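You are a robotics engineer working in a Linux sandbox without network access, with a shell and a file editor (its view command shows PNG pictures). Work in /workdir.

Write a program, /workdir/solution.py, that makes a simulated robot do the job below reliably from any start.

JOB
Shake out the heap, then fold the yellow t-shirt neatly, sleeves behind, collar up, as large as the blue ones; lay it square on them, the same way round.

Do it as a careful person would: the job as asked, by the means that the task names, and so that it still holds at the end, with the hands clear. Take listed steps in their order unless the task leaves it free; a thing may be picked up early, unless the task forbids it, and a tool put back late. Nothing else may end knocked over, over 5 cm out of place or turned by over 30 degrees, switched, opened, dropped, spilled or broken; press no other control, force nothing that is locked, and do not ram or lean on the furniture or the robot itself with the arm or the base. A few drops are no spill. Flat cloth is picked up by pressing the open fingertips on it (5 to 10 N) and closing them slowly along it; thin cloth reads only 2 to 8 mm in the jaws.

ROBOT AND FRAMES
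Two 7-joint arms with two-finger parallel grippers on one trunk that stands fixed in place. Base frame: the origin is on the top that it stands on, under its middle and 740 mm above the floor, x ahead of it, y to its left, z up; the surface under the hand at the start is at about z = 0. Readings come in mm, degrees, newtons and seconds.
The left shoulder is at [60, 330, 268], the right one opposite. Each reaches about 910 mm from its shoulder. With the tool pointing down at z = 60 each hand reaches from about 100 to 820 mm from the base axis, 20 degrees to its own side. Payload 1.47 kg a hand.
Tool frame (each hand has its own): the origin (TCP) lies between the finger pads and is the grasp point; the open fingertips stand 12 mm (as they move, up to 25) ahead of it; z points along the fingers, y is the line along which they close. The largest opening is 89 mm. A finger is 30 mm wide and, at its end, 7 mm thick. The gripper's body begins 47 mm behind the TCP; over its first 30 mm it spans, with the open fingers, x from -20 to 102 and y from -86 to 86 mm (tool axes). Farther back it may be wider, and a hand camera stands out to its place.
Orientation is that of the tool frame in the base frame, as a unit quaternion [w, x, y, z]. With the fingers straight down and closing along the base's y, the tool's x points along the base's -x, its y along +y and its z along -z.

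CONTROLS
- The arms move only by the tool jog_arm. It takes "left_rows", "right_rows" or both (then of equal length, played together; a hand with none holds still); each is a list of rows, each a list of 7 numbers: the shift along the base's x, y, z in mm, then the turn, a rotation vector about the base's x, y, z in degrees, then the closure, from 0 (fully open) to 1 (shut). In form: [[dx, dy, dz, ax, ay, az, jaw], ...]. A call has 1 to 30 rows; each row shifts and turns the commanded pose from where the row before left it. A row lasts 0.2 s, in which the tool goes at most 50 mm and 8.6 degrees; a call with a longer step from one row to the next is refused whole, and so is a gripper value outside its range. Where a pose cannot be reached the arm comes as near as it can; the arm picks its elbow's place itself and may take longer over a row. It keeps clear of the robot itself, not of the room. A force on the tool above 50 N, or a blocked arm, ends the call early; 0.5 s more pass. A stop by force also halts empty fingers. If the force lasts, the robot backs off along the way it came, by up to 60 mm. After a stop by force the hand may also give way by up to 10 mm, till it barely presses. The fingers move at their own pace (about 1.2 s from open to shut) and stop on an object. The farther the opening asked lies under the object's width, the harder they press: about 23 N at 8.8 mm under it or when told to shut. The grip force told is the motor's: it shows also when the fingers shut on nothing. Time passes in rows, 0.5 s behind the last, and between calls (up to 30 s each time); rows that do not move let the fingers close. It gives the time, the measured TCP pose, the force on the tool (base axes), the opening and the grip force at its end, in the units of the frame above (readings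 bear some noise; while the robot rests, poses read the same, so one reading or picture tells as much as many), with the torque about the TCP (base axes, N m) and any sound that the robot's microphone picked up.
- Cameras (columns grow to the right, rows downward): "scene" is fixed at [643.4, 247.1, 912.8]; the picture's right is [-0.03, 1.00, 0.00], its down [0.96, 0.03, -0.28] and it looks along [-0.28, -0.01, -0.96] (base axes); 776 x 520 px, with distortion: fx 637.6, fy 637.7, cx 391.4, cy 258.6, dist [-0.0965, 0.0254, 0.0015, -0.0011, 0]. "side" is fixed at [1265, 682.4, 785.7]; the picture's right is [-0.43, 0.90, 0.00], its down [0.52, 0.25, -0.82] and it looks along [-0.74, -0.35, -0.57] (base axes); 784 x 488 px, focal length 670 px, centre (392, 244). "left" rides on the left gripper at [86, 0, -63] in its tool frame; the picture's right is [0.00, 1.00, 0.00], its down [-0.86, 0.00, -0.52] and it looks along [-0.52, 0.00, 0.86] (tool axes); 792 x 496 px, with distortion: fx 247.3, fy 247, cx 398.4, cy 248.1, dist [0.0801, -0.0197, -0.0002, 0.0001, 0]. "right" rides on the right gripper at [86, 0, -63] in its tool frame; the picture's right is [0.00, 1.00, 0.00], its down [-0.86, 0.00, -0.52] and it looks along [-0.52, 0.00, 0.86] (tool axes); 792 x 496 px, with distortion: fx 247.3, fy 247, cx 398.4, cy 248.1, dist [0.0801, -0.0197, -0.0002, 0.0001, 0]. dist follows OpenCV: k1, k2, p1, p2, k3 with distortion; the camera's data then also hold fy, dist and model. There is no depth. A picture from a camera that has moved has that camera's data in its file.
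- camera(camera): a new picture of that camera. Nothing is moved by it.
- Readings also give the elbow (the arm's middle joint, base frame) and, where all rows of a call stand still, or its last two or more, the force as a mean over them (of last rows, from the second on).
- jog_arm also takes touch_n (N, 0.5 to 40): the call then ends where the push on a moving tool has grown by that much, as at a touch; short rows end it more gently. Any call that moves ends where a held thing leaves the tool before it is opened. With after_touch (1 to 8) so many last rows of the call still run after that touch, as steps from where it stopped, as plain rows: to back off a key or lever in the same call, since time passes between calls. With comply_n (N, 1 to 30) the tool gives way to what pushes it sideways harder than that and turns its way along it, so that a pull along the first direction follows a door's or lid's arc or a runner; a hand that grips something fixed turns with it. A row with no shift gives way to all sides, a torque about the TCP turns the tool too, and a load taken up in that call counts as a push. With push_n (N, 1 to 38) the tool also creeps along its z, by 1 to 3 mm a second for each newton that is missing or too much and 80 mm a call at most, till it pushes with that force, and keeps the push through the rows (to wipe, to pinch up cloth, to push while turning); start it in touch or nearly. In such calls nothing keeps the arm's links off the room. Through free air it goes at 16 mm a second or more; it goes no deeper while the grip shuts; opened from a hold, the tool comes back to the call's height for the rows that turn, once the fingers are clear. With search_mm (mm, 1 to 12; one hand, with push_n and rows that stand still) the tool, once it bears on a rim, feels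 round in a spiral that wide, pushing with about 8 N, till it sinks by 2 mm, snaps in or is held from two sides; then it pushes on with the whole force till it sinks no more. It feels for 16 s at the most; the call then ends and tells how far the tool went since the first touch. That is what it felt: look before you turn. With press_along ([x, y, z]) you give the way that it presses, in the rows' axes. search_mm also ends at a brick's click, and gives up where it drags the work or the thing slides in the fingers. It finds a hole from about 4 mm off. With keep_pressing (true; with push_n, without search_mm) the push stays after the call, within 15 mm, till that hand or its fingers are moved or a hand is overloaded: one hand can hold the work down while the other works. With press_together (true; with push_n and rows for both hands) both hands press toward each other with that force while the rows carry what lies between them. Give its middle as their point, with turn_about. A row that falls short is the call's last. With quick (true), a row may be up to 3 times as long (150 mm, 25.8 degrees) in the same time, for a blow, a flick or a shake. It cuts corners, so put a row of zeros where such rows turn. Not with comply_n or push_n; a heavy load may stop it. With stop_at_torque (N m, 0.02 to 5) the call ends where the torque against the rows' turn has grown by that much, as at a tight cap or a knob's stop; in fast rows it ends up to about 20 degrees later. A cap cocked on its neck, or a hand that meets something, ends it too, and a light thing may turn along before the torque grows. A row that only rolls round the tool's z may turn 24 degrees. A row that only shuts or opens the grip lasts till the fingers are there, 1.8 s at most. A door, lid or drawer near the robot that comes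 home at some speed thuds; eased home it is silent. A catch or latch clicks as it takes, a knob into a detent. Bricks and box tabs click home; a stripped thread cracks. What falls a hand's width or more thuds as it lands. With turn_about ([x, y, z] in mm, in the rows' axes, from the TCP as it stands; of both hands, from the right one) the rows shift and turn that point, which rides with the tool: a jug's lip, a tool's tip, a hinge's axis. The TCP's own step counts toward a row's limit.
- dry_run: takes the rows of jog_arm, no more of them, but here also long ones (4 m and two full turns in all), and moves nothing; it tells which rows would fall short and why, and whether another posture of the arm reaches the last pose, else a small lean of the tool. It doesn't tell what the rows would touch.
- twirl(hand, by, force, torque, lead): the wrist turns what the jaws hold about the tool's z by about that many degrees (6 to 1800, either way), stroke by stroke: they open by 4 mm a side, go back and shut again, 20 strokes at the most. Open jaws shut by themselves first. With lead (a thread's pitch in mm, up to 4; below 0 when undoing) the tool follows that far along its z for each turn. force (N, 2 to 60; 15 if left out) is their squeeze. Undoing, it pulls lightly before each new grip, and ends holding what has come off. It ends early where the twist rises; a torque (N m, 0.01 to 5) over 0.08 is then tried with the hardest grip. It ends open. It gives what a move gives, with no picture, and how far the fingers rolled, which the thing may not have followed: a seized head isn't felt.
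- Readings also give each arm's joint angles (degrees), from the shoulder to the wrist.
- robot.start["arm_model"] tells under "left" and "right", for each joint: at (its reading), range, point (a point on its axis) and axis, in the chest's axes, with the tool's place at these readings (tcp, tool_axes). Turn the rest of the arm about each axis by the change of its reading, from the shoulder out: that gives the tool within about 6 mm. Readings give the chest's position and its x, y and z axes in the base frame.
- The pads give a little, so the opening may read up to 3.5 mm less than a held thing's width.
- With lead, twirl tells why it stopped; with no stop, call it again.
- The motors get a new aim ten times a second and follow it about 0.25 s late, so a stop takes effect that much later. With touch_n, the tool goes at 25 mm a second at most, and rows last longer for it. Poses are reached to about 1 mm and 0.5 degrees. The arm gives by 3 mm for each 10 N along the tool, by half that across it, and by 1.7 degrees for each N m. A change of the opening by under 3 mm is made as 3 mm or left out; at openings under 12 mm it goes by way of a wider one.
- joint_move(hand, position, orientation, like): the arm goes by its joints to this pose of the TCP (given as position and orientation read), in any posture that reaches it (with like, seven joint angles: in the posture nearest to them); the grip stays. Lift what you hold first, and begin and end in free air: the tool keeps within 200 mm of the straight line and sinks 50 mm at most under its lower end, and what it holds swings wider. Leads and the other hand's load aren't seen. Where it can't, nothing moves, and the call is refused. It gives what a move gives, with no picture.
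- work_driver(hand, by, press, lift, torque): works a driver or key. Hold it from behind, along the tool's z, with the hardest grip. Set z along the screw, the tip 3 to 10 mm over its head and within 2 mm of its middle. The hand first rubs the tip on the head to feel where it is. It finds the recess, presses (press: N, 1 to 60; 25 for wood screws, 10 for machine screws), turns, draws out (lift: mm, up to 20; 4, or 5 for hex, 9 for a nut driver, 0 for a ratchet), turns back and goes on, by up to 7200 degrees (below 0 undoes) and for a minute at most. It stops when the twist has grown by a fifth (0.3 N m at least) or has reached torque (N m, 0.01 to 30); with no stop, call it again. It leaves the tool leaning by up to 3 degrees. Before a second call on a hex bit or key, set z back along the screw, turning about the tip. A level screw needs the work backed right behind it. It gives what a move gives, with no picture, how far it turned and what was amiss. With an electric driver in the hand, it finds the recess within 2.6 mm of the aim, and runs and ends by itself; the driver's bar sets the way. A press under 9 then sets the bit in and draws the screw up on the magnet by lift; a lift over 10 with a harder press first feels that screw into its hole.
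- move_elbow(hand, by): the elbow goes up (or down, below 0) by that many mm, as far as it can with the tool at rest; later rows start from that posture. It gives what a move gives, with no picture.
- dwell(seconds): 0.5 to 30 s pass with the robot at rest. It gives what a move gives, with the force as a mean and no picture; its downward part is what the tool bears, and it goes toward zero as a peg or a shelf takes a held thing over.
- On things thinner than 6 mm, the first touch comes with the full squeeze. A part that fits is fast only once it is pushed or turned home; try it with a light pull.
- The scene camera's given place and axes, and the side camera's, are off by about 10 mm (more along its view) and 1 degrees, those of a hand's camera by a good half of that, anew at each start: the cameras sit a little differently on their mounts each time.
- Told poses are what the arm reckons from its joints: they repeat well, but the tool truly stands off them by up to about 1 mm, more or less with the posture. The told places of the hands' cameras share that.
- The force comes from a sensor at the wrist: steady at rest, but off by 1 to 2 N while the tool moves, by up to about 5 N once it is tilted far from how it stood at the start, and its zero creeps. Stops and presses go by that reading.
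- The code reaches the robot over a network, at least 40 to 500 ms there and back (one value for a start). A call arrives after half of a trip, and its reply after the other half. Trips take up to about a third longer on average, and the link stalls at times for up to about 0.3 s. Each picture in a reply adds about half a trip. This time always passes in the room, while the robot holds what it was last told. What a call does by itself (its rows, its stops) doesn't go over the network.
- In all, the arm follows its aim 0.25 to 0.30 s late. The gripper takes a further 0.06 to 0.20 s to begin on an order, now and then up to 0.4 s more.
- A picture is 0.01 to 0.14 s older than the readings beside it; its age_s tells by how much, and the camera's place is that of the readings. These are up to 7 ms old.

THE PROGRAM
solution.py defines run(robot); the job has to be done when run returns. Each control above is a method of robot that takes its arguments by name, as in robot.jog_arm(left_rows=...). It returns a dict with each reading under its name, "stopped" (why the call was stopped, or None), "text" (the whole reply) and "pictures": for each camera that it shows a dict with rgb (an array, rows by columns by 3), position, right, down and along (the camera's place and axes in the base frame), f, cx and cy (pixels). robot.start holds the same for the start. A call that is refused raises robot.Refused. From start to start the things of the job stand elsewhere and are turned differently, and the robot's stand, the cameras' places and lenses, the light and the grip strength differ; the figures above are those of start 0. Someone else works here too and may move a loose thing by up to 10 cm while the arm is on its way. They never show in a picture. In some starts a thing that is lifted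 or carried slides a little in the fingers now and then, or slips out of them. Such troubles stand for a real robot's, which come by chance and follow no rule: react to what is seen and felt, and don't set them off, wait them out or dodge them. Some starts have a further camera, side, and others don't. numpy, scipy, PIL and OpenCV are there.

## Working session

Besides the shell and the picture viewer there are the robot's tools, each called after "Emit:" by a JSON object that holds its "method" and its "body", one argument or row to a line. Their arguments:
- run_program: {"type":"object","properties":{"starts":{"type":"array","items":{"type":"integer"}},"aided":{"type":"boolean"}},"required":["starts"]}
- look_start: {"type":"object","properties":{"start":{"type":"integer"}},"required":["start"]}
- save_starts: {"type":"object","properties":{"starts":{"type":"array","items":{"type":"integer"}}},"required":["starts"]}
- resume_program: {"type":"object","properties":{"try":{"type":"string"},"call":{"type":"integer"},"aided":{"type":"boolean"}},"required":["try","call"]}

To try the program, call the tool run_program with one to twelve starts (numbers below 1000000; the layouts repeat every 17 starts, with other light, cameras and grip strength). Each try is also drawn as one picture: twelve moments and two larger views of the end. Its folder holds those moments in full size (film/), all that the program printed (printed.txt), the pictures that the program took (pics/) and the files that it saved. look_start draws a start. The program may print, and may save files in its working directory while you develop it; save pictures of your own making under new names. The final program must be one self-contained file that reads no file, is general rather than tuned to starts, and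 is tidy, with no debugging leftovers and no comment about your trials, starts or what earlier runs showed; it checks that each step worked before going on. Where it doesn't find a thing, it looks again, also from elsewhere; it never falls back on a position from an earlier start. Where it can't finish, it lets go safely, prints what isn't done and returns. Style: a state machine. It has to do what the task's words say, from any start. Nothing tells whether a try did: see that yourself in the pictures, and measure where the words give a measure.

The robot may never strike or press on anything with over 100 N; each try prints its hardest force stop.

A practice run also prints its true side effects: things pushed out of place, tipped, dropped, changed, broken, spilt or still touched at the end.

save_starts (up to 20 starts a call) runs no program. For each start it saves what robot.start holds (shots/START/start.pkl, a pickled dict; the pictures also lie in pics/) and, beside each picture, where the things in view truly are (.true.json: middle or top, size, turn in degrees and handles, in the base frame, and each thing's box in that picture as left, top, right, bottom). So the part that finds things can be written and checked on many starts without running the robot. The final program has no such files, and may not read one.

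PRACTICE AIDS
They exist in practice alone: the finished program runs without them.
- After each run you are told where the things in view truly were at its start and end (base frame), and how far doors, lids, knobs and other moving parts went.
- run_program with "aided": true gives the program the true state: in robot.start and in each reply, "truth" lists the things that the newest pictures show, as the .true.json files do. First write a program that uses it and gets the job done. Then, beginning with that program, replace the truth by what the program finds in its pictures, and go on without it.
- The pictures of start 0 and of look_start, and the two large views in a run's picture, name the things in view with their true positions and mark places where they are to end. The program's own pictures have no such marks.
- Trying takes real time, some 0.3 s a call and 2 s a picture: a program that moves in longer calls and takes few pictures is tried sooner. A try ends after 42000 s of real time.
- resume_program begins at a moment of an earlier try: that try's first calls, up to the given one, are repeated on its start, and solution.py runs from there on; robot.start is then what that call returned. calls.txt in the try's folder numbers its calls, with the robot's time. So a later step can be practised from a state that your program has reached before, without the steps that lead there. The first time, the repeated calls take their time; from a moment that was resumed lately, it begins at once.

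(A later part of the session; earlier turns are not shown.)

Emit:
{"method": "run_program", "body": {
  "starts": [1006,1007,1008,1009,1010,1011]
}}

```text
start 1006: the program ran to its end; ended at 678 s after 295 calls; force stops 0; side effects: none; picture: runs/035_start1006/film.png
truly, at the start (base frame, mm): yellow t-shirt middle [177.0, -116.0, 35.0], its own corners (two of the hem, then the upper outer ends) [[100.0, -139.0, 2.0], [167.0, -93.0, 1.0], [227.0, -203.0, 1.0], [95.0, -68.0, 3.0]], the middle of its top edge [282.0, -132.0, 2.0], 18% lying open; floor fan vanes middle [780.0, -616.0, 250.0], turned to 0.0 degrees (shut 0.0, open 180.0)
truly, at the end (base frame, mm): yellow t-shirt middle [-270.0, 211.0, 56.0], its own corners (two of the hem, then the upper outer ends) [[-253.0, 363.0, 43.0], [-147.0, 224.0, 50.0], [-253.0, 167.0, 55.0], [-345.0, 220.0, 49.0]], the middle of its top edge [-196.0, 302.0, 43.0], 29% lying open; folded blue t-shirt middle [-262.0, 231.0, 31.0], turned -46.0 degrees; folded blue t-shirt middle [-265.0, 231.0, 10.0], turned -48.0 degrees
truly, parts that move: floor fan vanes turns from 0 (shut) to 180 (open) degrees: 0 at the start, 0 to 0 on the way, 0 at the end
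NECK top 108 contrast 0.052
  PACKET at [ 8.1 -4.9] turn 5.4 size [234.2 232.8] want [215.9 244.2] misfit 28 {'size': 0.83, 'sticking out': 0.45, 'corners': 0.6, 'creases': 0.31, 'collar': 0.58} own [-261.9  217.7] 48.8 pile [-263.9  227. ] 43.4 clock 7483
bringing the folded shirt onto the pile
  TAKE 7 keys strain 1.7 cost 6 l[-284, 337, 55]>[-260, 338, 63] lean 14 r[-384, 225, 58]>[-376, 230, 66] lean 28
266 joint_move left  | think 2.6 real 12/7545 t 649.8(+5.8)  l[-287, 341, 181] w88.8 f1 r[156, 138, 264] w88.3 f1 dq 3
267 joint_move right  | think 0.0 real 7/7553 t 652.3(+2.5)  l[-286, 341, 182] w88.8 f1 r[152, -148, 172] w88.3 f1 dq 2
268 joint_move right  | think 0.0 real 7/7559 t 654.6(+2.3)  l[-286, 341, 182] w88.8 f1 r[-85, -178, 165] w88.3 f1 dq 5
269 joint_move right  | think 0.0 real 8/7567 t 657.5(+2.9)  l[-286, 341, 182] w88.8 f1 r[-387, 210, 185] w88.3 f1 dq 2
  DRY every row is in reach
270 camera left  | think 0.0 real 3/7571 t 657.5(+0.0) 
  AIM left [ 1.5 -3. ] 0s
271 camera right  | think 0.5 real 5/7577 t 657.5(+0.0) 
  AIM right [0.  4.5] 0s
272 jog_arm 4  | think 0.5 real 76/7653 t 661.5(+4.0)  l[-280, 339, 81] w42.4 f1 r[-388, 218, 81] w42.1 f2
273 jog_arm 4 push | think 0.0 real 228/7880 t 663.6(+2.1)  l[-269, 327, 76] w7.3 f1 r[-373, 214, 78] w11.6 f3
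274 jog_arm 1  | think 0.0 real 221/8102 t 665.4(+1.8)  l[-269, 327, 75] w6.5 f3 r[-373, 214, 78] w5.1 f4
  PINCH l w6.5 z51 r w5.1 z56 1s
275 jog_arm 8  | think 0.0 real 277/8378 t 667.9(+2.5)  l[-266, 348, 84] w4.9 f3 r[-378, 220, 87] w5.1 f3
276 jog_arm 7  | think 0.0 real 231/8610 t 670.4(+2.5)  l[-284, 370, 188] w88.8 f1 r[-395, 240, 194] w88.8 f1
checking the folded shirt
277 joint_move right  | think 0.3 real 9/8619 t 672.4(+2.0)  l[-284, 370, 188] w88.8 f2 r[-526, 84, 288] w88.8 f1 dq 1
278 joint_move right  | think 0.0 real 9/8628 t 674.9(+2.5)  l[-284, 370, 188] w88.8 f2 r[-200, 8, 231] w88.8 f1 dq 3
279 joint_move left  | think 0.0 real 7/8635 t 676.7(+1.8)  l[-270, 163, 252] w88.8 f1 r[-200, 8, 231] w88.8 f1 dq 8
280 camera left  | think 0.0 real 3/8638 t 676.7(+0.0) 
281 camera right  | think 0.0 real 3/8641 t 676.7(+0.0) 
282 camera scene  | think 0.0 real 3/8645 t 676.7(+0.0) 
  NECK top 109 contrast 0.042
  NECK top 109 contrast 0.042
  PACKET at [ 3.6 -2.4] turn 1.8 size [233.7 233.2] want [215.9 244.2] misfit 16 {'size': 0.81, 'sticking out': 0.28, 'corners': 0.54, 'creases': 0.03, 'collar': 0.71} own [-263.1  222.7] 45.2 pile [-263.9  227. ] 43.4 clock 8598
done

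start 1007: the program ran to its end; ended at 913 s after 399 calls; force stops 0; side effects: none; picture: runs/035_start1007/film.png
truly, at the start (base frame, mm): yellow t-shirt middle [175.0, -155.0, 35.0], its own corners (two of the hem, then the upper outer ends) [[103.0, -189.0, 2.0], [160.0, -134.0, 1.0], [239.0, -232.0, 1.0], [87.0, -120.0, 3.0]], the middle of its top edge [282.0, -154.0, 2.0], 18% lying open
truly, at the end (base frame, mm): yellow t-shirt middle [331.0, -105.0, 11.0], its own corners (two of the hem, then the upper outer ends) [[195.0, 82.0, 7.0], [478.0, 58.0, 13.0], [465.0, -260.0, 1.0], [154.0, -94.0, 1.0]], the middle of its top edge [364.0, -207.0, 2.0], 56% lying open
truly, parts that move: floor fan vanes turns from 0 (shut) to 180 (open) degrees: 0 at the start, 0 to 0 on the way, 0 at the end
, 27, 10] lean 8 48s
364 joint_move left  | think 49.5 real 72/10226 t 881.9(+32.9)  l[241, -36, 182] w88.9 f0 r[470, -158, 235] w88.9 f1 dq 3
365 joint_move left  | think 0.0 real 4/10230 t 883.5(+1.6)  l[128, -66, 135] w88.9 f1 r[470, -159, 234] w88.9 f1 dq 8
366 joint_move right  | think 0.0 real 4/10234 t 885.1(+1.6)  l[127, -66, 135] w88.9 f1 r[313, 168, 136] w88.9 f1 dq 1
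  DRY every row is in reach
367 camera left  | think 0.0 real 2/10237 t 885.1(+0.0) 
  AIM left [-3.  3.] 0s
368 camera right  | think 0.4 real 3/10241 t 885.1(+0.0) 
  AIM right [-6.  -4.5] 0s
369 jog_arm 4  | think 0.4 real 12/10253 t 888.1(+3.0)  l[125, -67, 32] w36.4 f2 r[306, 166, 31] w36.0 f1
370 jog_arm 4 push | think 0.0 real 35/10288 t 890.1(+2.0)  l[138, -64, 30] w2.8 f2 r[310, 153, 27] w3.1 f6
  PINCH l w2.8 z7 r w3.1 z3 0s
371 jog_arm 4  | think 0.1 real 39/10327 t 891.7(+1.6)  l[152, -69, 150] w2.8 f1 r[330, 114, 148] w3.1 f1
372 jog_arm 10  | think 0.1 real 82/10410 t 895.2(+3.5)  l[177, -122, 415] w2.8 f3 r[439, -199, 430] w3.1 f1
373 jog_arm 5  | think 0.1 real 43/10453 t 897.4(+2.2) stopped in row 5 (left hand): the force on the tool changed by as much as was asked; the commanded pose now lies on the row's line, as far along as the tool got l[151, -117, 415] w2.8 f4 r[465, -206, 430] w3.1 f4
  STRETCH span 312 0s
374 jog_arm 20  | think 0.1 real 110/10562 t 902.9(+5.5)  l[206, 60, 38] w2.8 f1 r[481, 28, 36] w3.1 f1
375 jog_arm 7  | think 0.0 real 43/10606 t 905.7(+2.8)  l[192, 78, 140] w81.5 f1 r[498, 49, 139] w88.9 f1
seeing how the yellow shirt lies
376 joint_move left  | think 0.4 real 5/10611 t 908.5(+2.8)  l[291, 144, 255] w88.9 f1 r[499, 49, 139] w88.9 f1 dq 1
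377 joint_move right  | think 0.0 real 3/10614 t 909.9(+1.4)  l[290, 144, 255] w88.9 f1 r[460, -114, 216] w88.9 f1 dq 5
378 joint_move right  | think 0.0 real 3/10617 t 911.7(+1.8)  l[290, 144, 255] w88.9 f1 r[260, -23, 388] w88.9 f1 dq 3
379 camera right  | think 0.0 real 2/10619 t 911.7(+0.0) 
380 camera left  | think 0.0 real 1/10620 t 911.7(+0.0) 
381 camera scene  | think 0.0 real 1/10622 t 911.7(+0.0) 
  SEE 20 area 101756 open 0 flat 0 face 0 [] None  clock 10574
shaking the shirt out
  REHEARSE [235, 184] 288 folding -5.3 18s
  HOLD HH sure 1.00 straight spot [235, 184] 288 side -1 keep -1 lift 1 strain 3.9 cost 32 l[490, 47, 6]>[386, 197, 11] lean 13 r[178, 81, 4]>[105, 105, 10] lean 6 33s
Not done: the yellow shirt does not lie folded on the pile. Stopped while shaking the shirt out: time cap.

start 1008: the program ran to its end; ended at 677 s after 304 calls; force stops 0; side effects: none; picture: runs/035_start1008/film.png
truly, at the start (base frame, mm): yellow t-shirt middle [188.0, -155.0, 35.0], its own corners (two of the hem, then the upper outer ends) [[129.0, -209.0, 2.0], [170.0, -138.0, 1.0], [272.0, -210.0, 1.0], [94.0, -148.0, 3.0]], the middle of its top edge [290.0, -123.0, 2.0], 18% lying open; floor fan vanes middle [780.0, -616.0, 250.0], turned to 0.0 degrees (shut 0.0, open 180.0)
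truly, at the end (base frame, mm): yellow t-shirt middle [-245.0, 164.0, 57.0], its own corners (two of the hem, then the upper outer ends) [[-159.0, 217.0, 47.0], [-168.0, 175.0, 46.0], [-257.0, 173.0, 48.0], [-274.0, 142.0, 51.0]], the middle of its top edge [-148.0, 210.0, 46.0], 27% lying open; folded blue t-shirt middle [-237.0, 176.0, 31.0], turned -70.0 degrees; folded blue t-shirt middle [-244.0, 182.0, 10.0], turned -72.0 degrees
truly, parts that move: floor fan vanes turns from 0 (shut) to 180 (open) degrees: 0 at the start, 0 to 0 on the way, 0 at the end
) 
  AIM right [-4.5  0. ] 0s
273 jog_arm 4  | think 0.3 real 9/6260 t 640.2(+2.4)  l[480, 90, 40] w55.7 f1 r[594, -19, 40] w55.7 f1
274 jog_arm 4 push | think 0.0 real 67/6327 t 642.9(+2.7)  l[479, 66, 34] w8.4 f9 r[573, -24, 32] w12.3 f5
  PINCH l w8.4 z13 r w12.3 z9 0s
275 jog_arm 30  | think 0.1 real 252/6579 t 649.6(+6.7)  l[-260, 239, 289] w6.8 f1 r[-190, 120, 292] w8.8 f1
276 jog_arm 5  | think 0.0 real 143/6721 t 652.0(+2.4)  l[-385, 186, 258] w6.8 f2 r[-322, 76, 255] w8.4 f2
277 jog_arm 9  | think 0.0 real 154/6875 t 654.6(+2.6)  l[-204, 246, 89] w6.4 f1 r[-141, 139, 87] w8.4 f1
278 jog_arm 7  | think 0.0 real 90/6965 t 657.4(+2.8)  l[-190, 286, 192] w88.9 f1 r[-108, 121, 191] w88.9 f0
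checking the folded shirt
279 joint_move right  | think 1.3 real 8/6975 t 660.2(+2.8)  l[-190, 286, 192] w88.9 f1 r[11, 124, 156] w88.9 f0 dq 2
280 joint_move right  | think 0.0 real 5/6979 t 661.7(+1.5)  l[-190, 286, 192] w88.9 f1 r[129, 118, 192] w88.9 f0 dq 4
281 joint_move right  | think 0.0 real 5/6985 t 663.4(+1.7)  l[-190, 286, 192] w88.9 f1 r[42, -130, 230] w88.9 f0 dq 2
282 joint_move right  | think 0.0 real 4/6988 t 664.6(+1.2)  l[-190, 286, 192] w88.9 f1 r[43, -175, 200] w88.9 f0 dq 2
283 joint_move right  | think 0.0 real 5/6993 t 666.2(+1.6)  l[-190, 286, 192] w88.9 f1 r[-141, -247, 330] w88.9 f0 dq 6
284 joint_move right  | think 0.0 real 6/6999 t 668.1(+1.9)  l[-190, 286, 192] w88.9 f1 r[-366, -154, 338] w88.9 f1 dq 7
285 joint_move right  | think 0.0 real 5/7004 t 670.0(+1.9)  l[-190, 286, 192] w88.9 f1 r[-288, 165, 286] w88.9 f0 dq 1
286 joint_move left  | think 0.0 real 6/7009 t 672.2(+2.2)  l[-145, 250, 159] w88.9 f1 r[-289, 165, 286] w88.9 f1 dq 0
287 joint_move left  | think 0.0 real 5/7014 t 673.8(+1.6)  l[160, 228, 203] w88.9 f1 r[-289, 165, 286] w88.9 f1 dq 2
288 joint_move left  | think 0.0 real 4/7018 t 674.9(+1.1)  l[90, 119, 226] w88.9 f1 r[-289, 165, 286] w88.9 f1 dq 4
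289 joint_move left  | think 0.0 real 4/7022 t 676.3(+1.4)  l[81, 156, 247] w88.9 f1 r[-289, 165, 286] w88.9 f1 dq 4
290 camera right  | think 0.0 real 2/7024 t 676.3(+0.0) 
291 camera left  | think 0.0 real 2/7026 t 676.3(+0.0) 
292 camera scene  | think 0.0 real 2/7028 t 676.3(+0.0) 
  NECK top 106 contrast 0.060
  NECK top 106 contrast 0.060
  PACKET at [2.9 0.6] turn 4.2 size [226.4 228.5] want [217.3 246.2] misfit 15 {'size': 0.81, 'sticking out': 0.17, 'corners': 0.69, 'creases': 0.04, 'collar': 0.5} own [-233.1  173.3] 24.7 pile [-234.7  175.8] 20.5 clock 6982
done

start 1009: the program ran to its end; ended at 996 s after 478 calls; force stops 0; side effects: none; picture: runs/035_start1009/film.png
truly, at the start (base frame, mm): yellow t-shirt middle [258.0, -156.0, 35.0], its own corners (two of the hem, then the upper outer ends) [[185.0, -190.0, 2.0], [245.0, -134.0, 1.0], [320.0, -234.0, 1.0], [170.0, -120.0, 3.0]], the middle of its top edge [364.0, -157.0, 2.0], 18% lying open
truly, at the end (base frame, mm): yellow t-shirt middle [-212.0, 167.0, 55.0], its own corners (two of the hem, then the upper outer ends) [[-193.0, 284.0, 56.0], [-108.0, 237.0, 48.0], [-204.0, 155.0, 47.0], [-195.0, 144.0, 60.0]], the middle of its top edge [-150.0, 263.0, 46.0], 28% lying open; folded blue t-shirt middle [-201.0, 173.0, 31.0], turned -25.0 degrees; folded blue t-shirt middle [-207.0, 177.0, 10.0], turned -27.0 degrees
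  AIM left [-1.5  1.5] 0s
433 jog_arm 4  | think 0.4 real 23/11571 t 972.8(+2.3)  l[-135, 110, 80] w42.0 f2 r[149, -62, 248] w88.8 f1
434 jog_arm 4 push | think 0.0 real 81/11651 t 974.8(+2.0)  l[-150, 119, 78] w5.7 f3 r[149, -62, 248] w88.8 f1
  PINCH l w5.7 z53 0s
435 jog_arm 5  | think 0.0 real 67/11718 t 976.5(+1.7)  l[-138, 115, 85] w5.7 f2 r[149, -62, 248] w88.8 f1
436 jog_arm 7  | think 0.0 real 79/11797 t 979.5(+3.0)  l[-119, 100, 189] w88.8 f1 r[149, -62, 248] w88.8 f1
checking the folded shirt
437 joint_move left  | think 0.1 real 5/11802 t 981.0(+1.5)  l[-184, 217, 233] w88.8 f1 r[149, -62, 248] w88.8 f1 dq 5
438 camera left  | think 0.0 real 2/11804 t 981.0(+0.0) 
439 camera right  | think 0.0 real 3/11807 t 981.0(+0.0) 
440 camera scene  | think 0.0 real 2/11809 t 981.0(+0.0) 
  NECK top 105 contrast 0.075
  NECK top 105 contrast 0.075
  PACKET at [-5.8  3.1] turn -5.4 size [223.3 225.3] want [218.  245.7] misfit 19 {'size': 0.93, 'sticking out': 0.38, 'corners': 0.72, 'creases': 0.01, 'collar': 0.4} own [-203.9  173.9] 58.7 pile [-200.1  168.6] 64.1 clock 11762
bringing the folded shirt onto the pile
  TAKE 7 keys strain 2.0 cost 12 l[-129, 106, 53]>[-139, 110, 61] lean 9
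441 joint_move left  | think 0.9 real 7/11816 t 984.3(+3.3)  l[-129, 105, 181] w88.8 f1 r[149, -62, 248] w88.8 f1 dq 5
  DRY every row is in reach
442 camera left  | think 0.0 real 2/11819 t 984.3(+0.0) 
  AIM left [0. 3.] 0s
443 jog_arm 5  | think 0.3 real 16/11835 t 986.8(+2.5)  l[-126, 112, 81] w42.0 f1 r[149, -62, 248] w88.8 f1
444 jog_arm 4 push | think 0.0 real 61/11896 t 988.8(+2.0)  l[-140, 119, 79] w6.1 f3 r[149, -62, 248] w88.8 f1
  PINCH l w6.1 z54 0s
445 jog_arm 5  | think 0.0 real 63/11959 t 990.6(+1.8)  l[-138, 115, 85] w6.1 f1 r[149, -62, 248] w88.8 f1
446 jog_arm 7  | think 0.0 real 86/12045 t 993.3(+2.7)  l[-122, 98, 190] w88.8 f1 r[149, -62, 248] w88.8 f1
checking the folded shirt
447 joint_move left  | think 0.1 real 7/12051 t 995.0(+1.7)  l[-184, 216, 233] w88.8 f1 r[149, -62, 248] w88.8 f1 dq 5
448 camera left  | think 0.0 real 2/12054 t 995.0(+0.0) 
449 camera right  | think 0.0 real 2/12056 t 995.0(+0.0) 
450 camera scene  | think 0.0 real 3/12059 t 995.0(+0.0) 
  NECK top 104 contrast 0.077
  NECK top 104 contrast 0.077
  PACKET at [-4.6  1.6] turn -5.7 size [225.8 224.5] want [218.  245.7] misfit 19 {'size': 0.97, 'sticking out': 0.4, 'corners': 0.71, 'creases': 0.0, 'collar': 0.39} own [-203.5  172.1] 58.4 pile [-200.1  168.6] 64.1 clock 12012
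done

start 1010: the program ran to its end; ended at 1140 s after 649 calls; force stops 0; side effects: none; picture: runs/035_start1010/film.png
truly, at the start (base frame, mm): yellow t-shirt middle [210.0, -126.0, 34.0], its own corners (two of the hem, then the upper outer ends) [[135.0, -154.0, 2.0], [198.0, -103.0, 1.0], [266.0, -208.0, 1.0], [125.0, -84.0, 3.0]], the middle of its top edge [316.0, -135.0, 2.0], 18% lying open
truly, at the end (base frame, mm): yellow t-shirt middle [-197.0, 132.0, 55.0], its own corners (two of the hem, then the upper outer ends) [[-163.0, 230.0, 48.0], [-97.0, 165.0, 47.0], [-132.0, 22.0, 35.0], [-297.0, 167.0, 51.0]], the middle of its top edge [-110.0, 233.0, 43.0], 32% lying open; folded blue t-shirt middle [-189.0, 150.0, 31.0], turned -41.0 degrees; folded blue t-shirt middle [-193.0, 154.0, 10.0], turned -43.0 degrees
truly, parts that move: floor fan vanes turns from 0 (shut) to 180 (open) degrees: 0 at the start, 0 to 0 on the way, 0 at the end
ve right  | think 0.0 real 3/10498 t 1118.2(+1.3)  l[-181, 204, 293] w88.9 f1 r[-255, 28, 213] w88.9 f1 dq 2
604 camera left  | think 0.0 real 2/10499 t 1118.2(+0.0) 
605 camera right  | think 0.0 real 2/10501 t 1118.2(+0.0) 
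606 camera scene  | think 0.0 real 2/10503 t 1118.2(+0.0) 
  SEE 25 area 72280 open 0 flat 0 face 0 [] None  clock 10456
shaking the shirt out
seeing how the yellow shirt lies
607 joint_move left  | think 0.5 real 8/10511 t 1122.0(+3.8)  l[-176, 243, 224] w88.9 f1 r[-255, 28, 213] w88.9 f1 dq 6
608 joint_move right  | think 0.0 real 4/10515 t 1123.5(+1.5)  l[-176, 243, 224] w88.9 f1 r[-260, 104, 221] w88.9 f1 dq 4
609 camera right  | think 0.0 real 2/10517 t 1123.5(+0.0) 
610 camera left  | think 0.0 real 2/10519 t 1123.5(+0.0) 
611 camera scene  | think 0.0 real 2/10521 t 1123.5(+0.0) 
612 joint_move left  | think 1.0 real 9/10530 t 1127.8(+4.3)  l[-182, 205, 294] w88.9 f1 r[-260, 104, 221] w88.9 f1 dq 6
613 joint_move right  | think 0.0 real 5/10535 t 1129.4(+1.6)  l[-182, 205, 293] w88.9 f1 r[-310, -9, 206] w88.9 f1 dq 3
614 camera left  | think 0.0 real 2/10537 t 1129.4(+0.0) 
615 camera right  | think 0.0 real 2/10539 t 1129.4(+0.0) 
616 camera scene  | think 0.0 real 2/10541 t 1129.4(+0.0) 
  SEE 25 area 75464 open 0 flat 0 face 0 [] None  clock 10493
shaking the shirt out
seeing how the yellow shirt lies
617 joint_move left  | think 0.6 real 6/10547 t 1132.1(+2.7)  l[-71, 190, 162] w88.9 f2 r[-310, -9, 206] w88.9 f1 dq 5
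618 joint_move left  | think 0.0 real 5/10552 t 1134.0(+1.9)  l[-304, 139, 232] w88.9 f1 r[-310, -9, 206] w88.9 f1 dq 12
619 camera left  | think 0.0 real 2/10554 t 1134.0(+0.0) 
620 camera right  | think 0.0 real 2/10556 t 1134.0(+0.0) 
621 camera scene  | think 0.1 real 2/10558 t 1134.0(+0.0) 
622 joint_move left  | think 1.3 real 9/10568 t 1137.9(+3.9)  l[-93, 240, 140] w88.9 f2 r[-310, -9, 206] w88.9 f1 dq 5
623 joint_move left  | think 0.0 real 4/10572 t 1139.4(+1.5)  l[-182, 204, 294] w88.9 f1 r[-310, -9, 206] w88.9 f1 dq 6
624 camera left  | think 0.0 real 2/10574 t 1139.4(+0.0) 
625 camera right  | think 0.0 real 2/10576 t 1139.4(+0.0) 
626 camera scene  | think 0.0 real 2/10578 t 1139.4(+0.0) 
  SEE 25 area 76288 open 0 flat 0 face 0 [] None  clock 10530
shaking the shirt out
  HOLD one sure 0.33  spot [599, -174] 168 side 1 keep 0 lift 1 strain 2.4 cost 5 r[-21, 109, 9]>[564, -167, 9] lean 11 2s
Not done: the yellow shirt does not lie folded on the pile. Stopped while shaking the shirt out: time cap.

start 1011: the program ran to its end; ended at 883 s after 428 calls; force stops 0; side effects: none; picture: runs/035_start1011/film.png
truly, at the start (base frame, mm): yellow t-shirt middle [604.0, 390.0, 35.0], its own corners (two of the hem, then the upper outer ends) [[660.0, 333.0, 2.0], [587.0, 371.0, 1.0], [658.0, 475.0, 1.0], [599.0, 296.0, 3.0]], the middle of its top edge [570.0, 491.0, 2.0], 18% lying open; folded blue t-shirt middle [265.0, 39.0, 31.0], turned 65.0 degrees; folded blue t-shirt middle [262.0, 33.0, 10.0], turned 63.0 degrees
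truly, at the end (base frame, mm): yellow t-shirt middle [347.0, 389.0, 18.0], its own corners (two of the hem, then the upper outer ends) [[440.0, 239.0, 2.0], [456.0, 371.0, 2.0], [358.0, 655.0, 19.0], [270.0, 177.0, 18.0]], the middle of its top edge [385.0, 393.0, 2.0], 31% lying open; folded blue t-shirt middle [264.0, 31.0, 31.0], turned 76.0 degrees; folded blue t-shirt middle [262.0, 33.0, 10.0], turned 63.0 degrees
556, 6]>[364, 650, 9] lean 6 r[434, 138, 7]>[268, 200, 10] lean 6 4s
388 joint_move left  | think 5.0 real 24/10223 t 848.3(+10.9)  l[464, 556, 137] w88.9 f1 r[310, 7, 290] w88.9 f1 dq 2
389 joint_move right  | think 0.0 real 7/10230 t 851.1(+2.8)  l[464, 556, 137] w88.9 f1 r[435, 136, 136] w88.9 f1 dq 1
  DRY every row is in reach
390 camera left  | think 0.0 real 2/10233 t 851.1(+0.0) 
  AIM left [ -3. -18.] 0s
391 camera right  | think 0.4 real 3/10236 t 851.1(+0.0) 
  AIM right [-4.5 -7.5] 1s
392 jog_arm 5  | think 0.6 real 17/10253 t 854.5(+3.4)  l[463, 552, 33] w45.8 f0 r[438, 143, 34] w45.5 f1
393 jog_arm 4 push | think 0.0 real 52/10305 t 856.5(+2.0)  l[446, 544, 29] w3.5 f5 r[421, 152, 28] w3.8 f3
  PINCH l w3.5 z4 r w3.8 z3 0s
394 jog_arm 4  | think 0.1 real 50/10355 t 858.2(+1.7)  l[487, 536, 138] w3.5 f1 r[449, 155, 138] w3.8 f1
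395 jog_arm 6  | think 0.1 real 64/10419 t 860.4(+2.2)  l[784, 514, 416] w3.1 f2 r[694, 137, 418] w3.5 f0
396 jog_arm 5  | think 0.1 real 66/10485 t 863.2(+2.8)  l[795, 560, 417] w3.1 f3 r[681, 90, 418] w3.5 f1
  STRETCH span 480 0s
397 jog_arm 16  | think 0.1 real 120/10606 t 867.9(+4.7)  l[361, 648, 34] w3.1 f0 r[267, 204, 35] w3.8 f1
398 jog_arm 6  | think 0.0 real 30/10635 t 870.5(+2.6)  l[342, 670, 138] w88.9 f0 r[240, 192, 138] w88.9 f1
seeing how the yellow shirt lies
399 joint_move left  | think 0.4 real 5/10641 t 873.7(+3.2)  l[298, 588, 174] w88.9 f1 r[241, 193, 139] w88.9 f1 dq 2
400 joint_move left  | think 0.0 real 3/10643 t 875.3(+1.6)  l[296, 466, 328] w88.9 f1 r[241, 193, 138] w88.9 f1 dq 1
401 joint_move right  | think 0.0 real 4/10647 t 877.4(+2.1)  l[296, 466, 330] w88.9 f1 r[355, 314, 452] w88.9 f0 dq 3
402 camera right  | think 0.0 real 2/10648 t 877.4(+0.0) 
403 camera left  | think 0.0 real 2/10650 t 877.4(+0.0) 
404 camera scene  | think 0.0 real 2/10652 t 877.4(+0.0) 
405 joint_move right  | think 0.5 real 6/10659 t 881.7(+4.3)  l[296, 466, 330] w88.9 f1 r[311, 6, 290] w88.9 f1 dq 4
406 camera right  | think 0.0 real 2/10661 t 881.7(+0.0) 
407 camera left  | think 0.0 real 2/10663 t 881.7(+0.0) 
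408 camera scene  | think 0.0 real 2/10664 t 881.7(+0.0) 
  SEE 23 area 54908 open 0 flat 0 face 0 [] None  clock 10617
shaking the shirt out
  HOLD SS sure 0.61  spot [303, 454] 336 side -1 keep 0 lift 1 strain 0.6 cost 3 l[364, 653, 7]>[429, 650, 10] lean 6 r[253, 193, 8]>[242, 230, 10] lean 9 5s
Not done: the yellow shirt does not lie folded on the pile. Stopped while shaking the shirt out: time cap.
```

```bash
cd /workdir; for s in 1006 1007 1008; do echo "=== $s"; dev/f.sh 035_start$s 230 | grep -v "NECK\|profile\|FACE\|AIM" | cut -c1-200; done
```

```text
=== 1006
  PILE [-263.6  227.2    0. ] 43.6 [215.9 244.2] 
  SEE 1 area 32072 open 0 flat 0 face 0 [] None  clock 192
  HOLD one sure 0.06  spot [615, 16] 192 side 1 keep 0 lift 1 s0.1 r[275, -125, 11]>[580, 9, 12] 3s
  PINCH r w5.9 z10 0s
  SEE 2 area 51876 open 0 flat 0 face 0 [] None  clock 920
  HOLD one sure 0.54  spot [593, -5] 192 side 1 keep 0 lift 1 s0.0 r[439, -61, 7]>[559, -13, 10] 3s
  PINCH r w8.1 z8 0s
  SEE 3 area 53576 open 0 flat 0 face 0 [] None  clock 1517
  HOLD HH sure 0.09  spot [508, 79] 228 side 1 keep 0 lift 1 s1.0 l[284, -65, 9]>[368, 159, 11] r[445, -156, 13]>[602, -52, 12] 5s
  PINCH l w6.8 z7 r w4.9 z10 0s
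  SEE 4 area 73396 open 0 flat 0 face 0 [] None  clock 2395
  HOLD AS sure 0.36  spot [487, 58] 228 side 1 keep 0 lift 0.87 s0.4 l[544, -113, 7]>[323, 159, 13] r[364, -207, 10]>[605, -95, 11] 21s
  PINCH l w5.9 z4 r w4.1 z5 0s
  TROUBLE Trouble('the left hand did not get where it was sent')
  ROOM_FOR ['left', 'right'] [0, 0, -45] of [0, 0, -45] 0s
  ROOM_FOR ['left', 'right'] [0, 0, -54] of [0, 0, -54] 0s
  ROOM_FOR ['left', 'right'] [0, 0, -56] of [0, 0, -56] 0s
  ROOM_FOR ['right'] [0, 0, 14] of [0, 0, 14] 0s
  SEE 5 area 74604 open 0 flat 0 face 0 [] None  clock 3756
  HOLD HH sure 0.05  spot [508, 79] 228 side 1 keep 0 lift 1 s2.0 l[316, -130, 7]>[368, 159, 10] r[287, -320, 11]>[602, -52, 9] 8s
  PINCH l w3.5 z5 r w2.7 z8 0s
  SEE 6 area 103852 open 0 flat 0 face 0 [] None  clock 4311
  HOLD HH sure 0.52  spot [508, 79] 228 side 1 keep 0 lift 1 s3.0 l[562, -11, 6]>[368, 159, 9] r[371, -189, 9]>[602, -52, 10] 8s
  PINCH l w2.7 z2 r w4.3 z6 0s
  SEE 7 area 160520 open 1 flat 1 face 1 [0.7 0.5 1.  0.7 1. ] ([462, 110], 230)  clock 4840
  FOLDS {1: 98} FOLD_SIDE [462, 110] 229.6 
  TAKE 10 keys s0.5 l[356, 185, 6]>[405, 144, 13]
  PINCH l w2.7 z4 0s
  FOLDS {1: 98} FOLD_SIDE [465, 112] 228.2 
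  TAKE 10 keys s9.1 r[98, 21, 9]>[259, -122, 16]
  PINCH r w3.5 z6 0s
  FOLDS {1: 98} FOLD_SIDE [468, 108] 228.9 
  TAKE 10 keys s0.0 r[320, 117, 4]>[339, 101, 15]
  PINCH r w2.7 z4 0s
  FOLDS {1: 100, -1: 96} FOLD_SIDE [470, 110] 228.1 
  TAKE 10 keys s0.0 l[564, 4, 4]>[506, 57, 12] r[390, -289, 6]>[235, -150, 30]
  PINCH l w4.9 z2 r w3.5 z4 0s
  FOLDS {1: 100, -1: 94} FOLD_HALF [469, 112] 229.7 
  TAKE 10 keys s0.5 l[136, -171, 9]>[412, 136, 24] r[225, -284, 14]>[527, 71, 30]
  PINCH l w4.1 z6 r w4.3 z12 0s
  PACKET at [591.1 376.5] turn 8.1 size [214.9 235.5] want [215.9 244.2] mf 606 {'size': 0.4, 'out': 0.19, 'corners': 0.56, 'creases': 0.63, 'collar': 0.53} own [415.8  56.2] 51.5 pile [-263.9  227. ]
  TAKE 15 keys s4.7 l[402, 167, 11]>[-262, 322, 63] r[534, 73, 13]>[-162, 227, 64]
  PINCH l w7.3 z8 r w6.8 z12 0s
  PACKET at [ 8.1 -4.9] turn 5.4 size [234.2 232.8] want [215.9 244.2] mf 28 {'size': 0.83, 'out': 0.45, 'corners': 0.6, 'creases': 0.31, 'collar': 0.58} own [-261.9  217.7] 48.8 pile [-263.9  227. ] 
  TAKE 7 keys s1.7 l[-284, 337, 55]>[-260, 338, 63] r[-384, 225, 58]>[-376, 230, 66]
  PINCH l w6.5 z51 r w5.1 z56 1s
  PACKET at [ 3.6 -2.4] turn 1.8 size [233.7 233.2] want [215.9 244.2] mf 16 {'size': 0.81, 'out': 0.28, 'corners': 0.54, 'creases': 0.03, 'collar': 0.71} own [-263.1  222.7] 45.2 pile [-263.9  227. ]
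=== 1007
  PILE [-267.2  169.6    0. ] 37.0 [214.4 241.8] 
  SEE 1 area 32984 open 0 flat 0 face 0 [] None  clock 205
  HOLD one sure 0.04  spot [617, -27] 192 side 1 keep 0 lift 1 s2.5 l[279, -150, 8]>[583, -34, 9] 3s
  PINCH l w4.9 z7 0s
  SEE 2 area 59584 open 0 flat 0 face 0 [] None  clock 925
  HOLD one sure 0.64  spot [596, -48] 180 side 1 keep 0 lift 1 s0.0 r[467, -146, 7]>[561, -48, 11] 3s
  PINCH r w3.8 z3 0s
  SEE 3 area 62476 open 0 flat 0 face 0 [] None  clock 1383
  HOLD AS sure 0.03  spot [426, 121] 240 side 1 keep 0 lift 1 s1.0 l[182, 15, 11]>[244, 186, 15] r[578, -74, 7]>[573, -4, 14] 5s
  PINCH l w4.5 z8 r w3.8 z3 0s
  SEE 4 area 146936 open 0 flat 0 face 0 [5.1 0.2 0.4 0.1 2.3] ([226, -225], 61)  clock 1926
  HOLD HH sure 0.98  spot [511, 79] 228 side 1 keep 0 lift 1 s1.2 l[103, -137, 7]>[370, 158, 11] r[371, -287, 10]>[604, -53, 9] 6s
  PINCH l w6.3 z3 r w5.6 z6 0s
  SEE 5 area 74580 open 0 flat 0 face 0 [] None  clock 2583
  HOLD one sure 0.73  spot [490, -155] 144 side 1 keep 0 lift 1 s0.2 r[392, 170, 7]>[461, -134, 10] 10s
  PINCH r w3.5 z4 0s
  SEE 6 area 65512 open 0 flat 0 face 0 [] None  clock 3082
  HOLD AH sure 0.33  spot [171, -7] 324 side -1 keep 0 lift 1 s1.9 l[217, 120, 12]>[332, 155, 13] r[475, -140, 9]>[67, -209, 16] 12s
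  PINCH l w6.6 z10 r w4.5 z6 0s
  SEE 7 area 149952 open 1 flat 0 face -1 [2.2 0.2 1.6 0.3 2. ] ([200, -254], 63)  clock 3836
  HOLD swap sure 1.00 straight spot [426, -176] 120 side 1 keep 1 lift 0.87 s0.9 l[61, -174, 7]>[533, -74, 8] r[335, -312, 7]>[284, -218, 16] 10s
  PINCH l w2.8 z5 r w2.8 z5 0s
  SEE 8 area 108864 open 0 flat 0 face 0 [] None  clock 4210
  HOLD HH sure 1.00  spot [511, 79] 228 side 1 keep 1 lift 1 s2.8 l[554, -86, 4]>[370, 158, 9] r[291, -239, 7]>[604, -53, 13] 20s
  PINCH l w2.8 z3 r w2.8 z4 0s
  SEE 9 area 166804 open 1 flat 1 face 1 [0.7 0.7 1.3 0.4 0.5] ([495, 64], 233)  clock 4758
  FOLDS {1: 97} FOLD_SIDE [495, 64] 233.2 
  TAKE 10 keys s1.2 l[86, -77, 9]>[308, -243, 13] r[365, 153, 6]>[451, 88, 14]
  PINCH l w2.4 z7 r w4.9 z4 0s
  FOLDS {1: 93, -1: 101} FOLD_SIDE [502, 62] 231.7 
  TAKE 10 keys s0.0 l[607, -41, 4]>[537, 14, 12]
  PINCH l w4.5 z3 0s
  FOLDS {1: 91, -1: 101} FOLD_SIDE [503, 67] 232.4 
  TAKE 10 keys s0.0 r[422, -325, 5]>[317, -244, 29]
  PINCH r w4.9 z4 0s
  FOLDS {1: 90, -1: 102} FOLD_HALF [503, 68] 232.4 
  TAKE 10 keys s2.2 l[165, -246, 12]>[445, 124, 29] r[311, -344, 11]>[573, 20, 31]
  PINCH l w2.8 z9 r w3.8 z8 0s
  PACKET at [559.2 484.7] turn 18.2 size [212.3 238.5] want [214.4 241.8] mf 590 {'size': 0.15, 'out': 0.52, 'corners': 0.66, 'creases': 0.15, 'collar': 0.38} own [456.4  16.4] 55.3 pile [-267.6  169.
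  TAKE 15 keys s1.6 l[426, 134, 7]>[-262, 274, 63] r[575, 31, 13]>[-167, 148, 62]
  PINCH l w6.3 z6 r w6.3 z14 0s
  PACKET at [6.6 8.5] turn -5.4 size [219.4 234.5] want [214.4 241.8] mf 20 {'size': 0.33, 'out': 1.02, 'corners': 0.64, 'creases': 0.0, 'collar': 0.4} own [-256.9  169.3] 31.7 pile [-267.6  169.4] 37
  TAKE 7 keys s0.0 l[-363, 148, 52]>[-362, 153, 60]
  PINCH l w8.4 z50 0s
  TROUBLE 'the folded shirt is not neat: creases'
  PACKET at [4.4 1.9] turn -4.3 size [216.8 233.9] want [214.4 241.8] mf 14 {'size': 0.36, 'out': 0.75, 'corners': 0.53, 'creases': 1.29, 'collar': 0.47} own [-263.5  167. ] 32.8 pile [-267.6  169.4] 
  HOLD one sure 0.01  spot [617, -27] 192 side 1 keep 0 lift 1 s4.3 l[-166, 161, 48]>[583, -34, 8] 12s
  PINCH l w7.3 z50 0s
  SEE 17 area 38620 open 0 flat 0 face 0 [] None  clock 8717
  HOLD AS sure 0.04  spot [426, 121] 240 side 1 keep 0 lift 1 s0.6 l[388, 28, 8]>[244, 186, 16] r[621, -23, 12]>[573, -4, 9] 6s
  PINCH l w5.2 z6 r w4.5 z9 0s
  SEE 18 area 80348 open 0 flat 0 face 0 [] None  clock 9341
  HOLD HS sure 0.74  spot [447, 100] 240 side 1 keep 0 lift 1 s0.4 l[188, -64, 8]>[230, 185, 16] r[509, -97, 10]>[629, -45, 10] 5s
  PINCH l w4.5 z4 r w4.5 z6 0s
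  SEE 19 area 148200 open 1 flat 0 face 1 [ 2.2 -0.1  0.7  0.8  2.2] ([200, 75], 319)  clock 10057
  HOLD swap sure 1.00  spot [341, 78] 264 side 1 keep 1 lift 0.87 s0.9 l[128, -62, 8]>[181, 60, 13] r[309, 168, 5]>[494, 27, 10] 48s
  PINCH l w2.8 z7 r w3.1 z3 0s
  SEE 20 area 101756 open 0 flat 0 face 0 [] None  clock 10574
  HOLD HH sure 1.00 straight spot [235, 184] 288 side -1 keep -1 lift 1 s3.9 l[490, 47, 6]>[386, 197, 11] r[178, 81, 4]>[105, 105, 10] 33s
Not done: the yellow shirt does not lie folded on the pile. Stopped while shaking the shirt out: time cap.
=== 1008
  PILE [-235.3  176.     0. ] 20.0 [217.3 246.2] 
  SEE 1 area 33528 open 0 flat 0 face 0 [] None  clock 214
  HOLD one sure 0.04  spot [613, 18] 192 side 1 keep 0 lift 1 s0.1 r[279, -115, 9]>[579, 10, 12] 3s
  PINCH r w5.3 z8 0s
  SEE 2 area 59992 open 0 flat 0 face 0 [] None  clock 910
  HOLD HH sure 0.17  spot [528, 102] 228 side 1 keep 0 lift 1 s1.3 l[625, -5, 9]>[387, 181, 9] r[392, -66, 7]>[621, -29, 14] 15s
  PINCH l w4.8 z7 r w4.8 z3 0s
  SEE 3 area 97544 open 0 flat 0 face 0 [] None  clock 1604
  HOLD HS sure 0.66  spot [464, 123] 240 side 1 keep 0 lift 1 s3.1 l[607, -4, 12]>[247, 207, 11] r[411, -270, 7]>[646, -23, 15] 7s
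  PINCH l w4.4 z9 r w4.4 z2 0s
  SEE 4 area 160360 open 1 flat 0 face 1 [2.8 0.2 0.4 1.6 1.1] ([606, -128], 164)  clock 2237
  HOLD AA sure 0.78  spot [528, 102] 228 side 1 keep 0 lift 1 s1.8 l[235, 88, 11]>[393, 176, 15] r[182, -157, 12]>[616, -24, 15] 8s
  PINCH l w4.8 z8 r w5.9 z9 0s
  SEE 5 area 137620 open 0 flat 0 face 0 [2.2 0.1 1.7 0.6 3.1] ([268, -232], 55)  clock 2907
  HOLD HH sure 0.84  spot [528, 102] 228 side 1 keep 0 lift 1 s3.9 l[158, -125, 7]>[387, 181, 9] r[400, -283, 11]>[621, -29, 13] 5s
  PINCH l w4.0 z2 r w4.4 z4 0s
  SEE 6 area 156048 open 1 flat 0 face 1 [0.8 0.4 0.9 0.7 1.5] ([531, 119], 231)  clock 3668
  HOLD HH sure 1.00  spot [549, 38] 216 side 1 keep 1 lift 1 s4.5 l[420, 199, 9]>[429, 145, 10] r[616, 10, 9]>[614, -110, 12] 102s
  PINCH l w2.9 z8 r w3.5 z6 0s
  SEE 7 area 166684 open 1 flat 1 face 1 [0.8 0.7 0.8 0.2 0.5] ([527, 34], 220)  clock 4299
  FOLDS {1: 99} FOLD_SIDE [527, 34] 219.5 
  TAKE 10 keys s0.3 l[430, 147, 4]>[494, 69, 13]
  PINCH l w4.0 z3 0s
  FOLDS {1: 99} FOLD_SIDE [528, 35] 219.7 
  TAKE 10 keys s4.4 l[117, -31, 9]>[253, -194, 13]
  PINCH l w3.5 z9 0s
  FOLDS {1: 107, -1: 90} FOLD_SIDE [532, 38] 220.3 
  TAKE 10 keys s0.1 l[621, -88, 6]>[547, 0, 13] r[365, -368, 8]>[230, -209, 32]
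  PINCH l w4.4 z5 r w3.5 z7 0s
  FOLDS {1: 107, -1: 93} FOLD_HALF [539, 41] 220.1 
  TAKE 10 keys s2.1 l[148, -195, 9]>[494, 93, 25] r[238, -309, 14]>[585, -4, 31]
  PINCH l w3.5 z7 r w4.0 z12 0s
  PACKET at [414.7 604.8] turn 23.1 size [213.4 238.1] want [217.3 246.2] mf 633 {'size': 0.37, 'out': 0.51, 'corners': 0.52, 'creases': 0.0, 'collar': 0.45} own [476.1  -3.6] 43.4 pile [-234.8  175.9
  TAKE 15 keys s5.1 l[497, 108, 11]>[-178, 255, 68] r[595, -7, 11]>[-142, 133, 64]
  PINCH l w4.0 z12 r w8.8 z11 0s
  TROUBLE Trouble('the arms cannot go on from the postures they took')
  ROOM_FOR ['left'] [0, 0, 114] of [0, 0, 114] 0s
  ROOM_FOR ['right'] [0, 0, 115] of [0, 0, 115] 0s
  PACKET at [421.2 604.5] turn 24.9 size [212.7 234.4] want [217.3 246.2] mf 632 {'size': 0.54, 'out': 0.51, 'corners': 0.9, 'creases': 0.0, 'collar': 0.66} own [479.1  -6.9] 45.4 pile [-234.7  175.8]
  TAKE 15 keys s0.5 l[486, 86, 13]>[-196, 242, 67] r[591, -13, 10]>[-151, 130, 64]
  PINCH l w8.4 z13 r w12.3 z9 0s
  PACKET at [2.9 0.6] turn 4.2 size [226.4 228.5] want [217.3 246.2] mf 15 {'size': 0.81, 'out': 0.17, 'corners': 0.69, 'creases': 0.04, 'collar': 0.5} own [-233.1  173.3] 24.7 pile [-234.7  175.8] 20
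```

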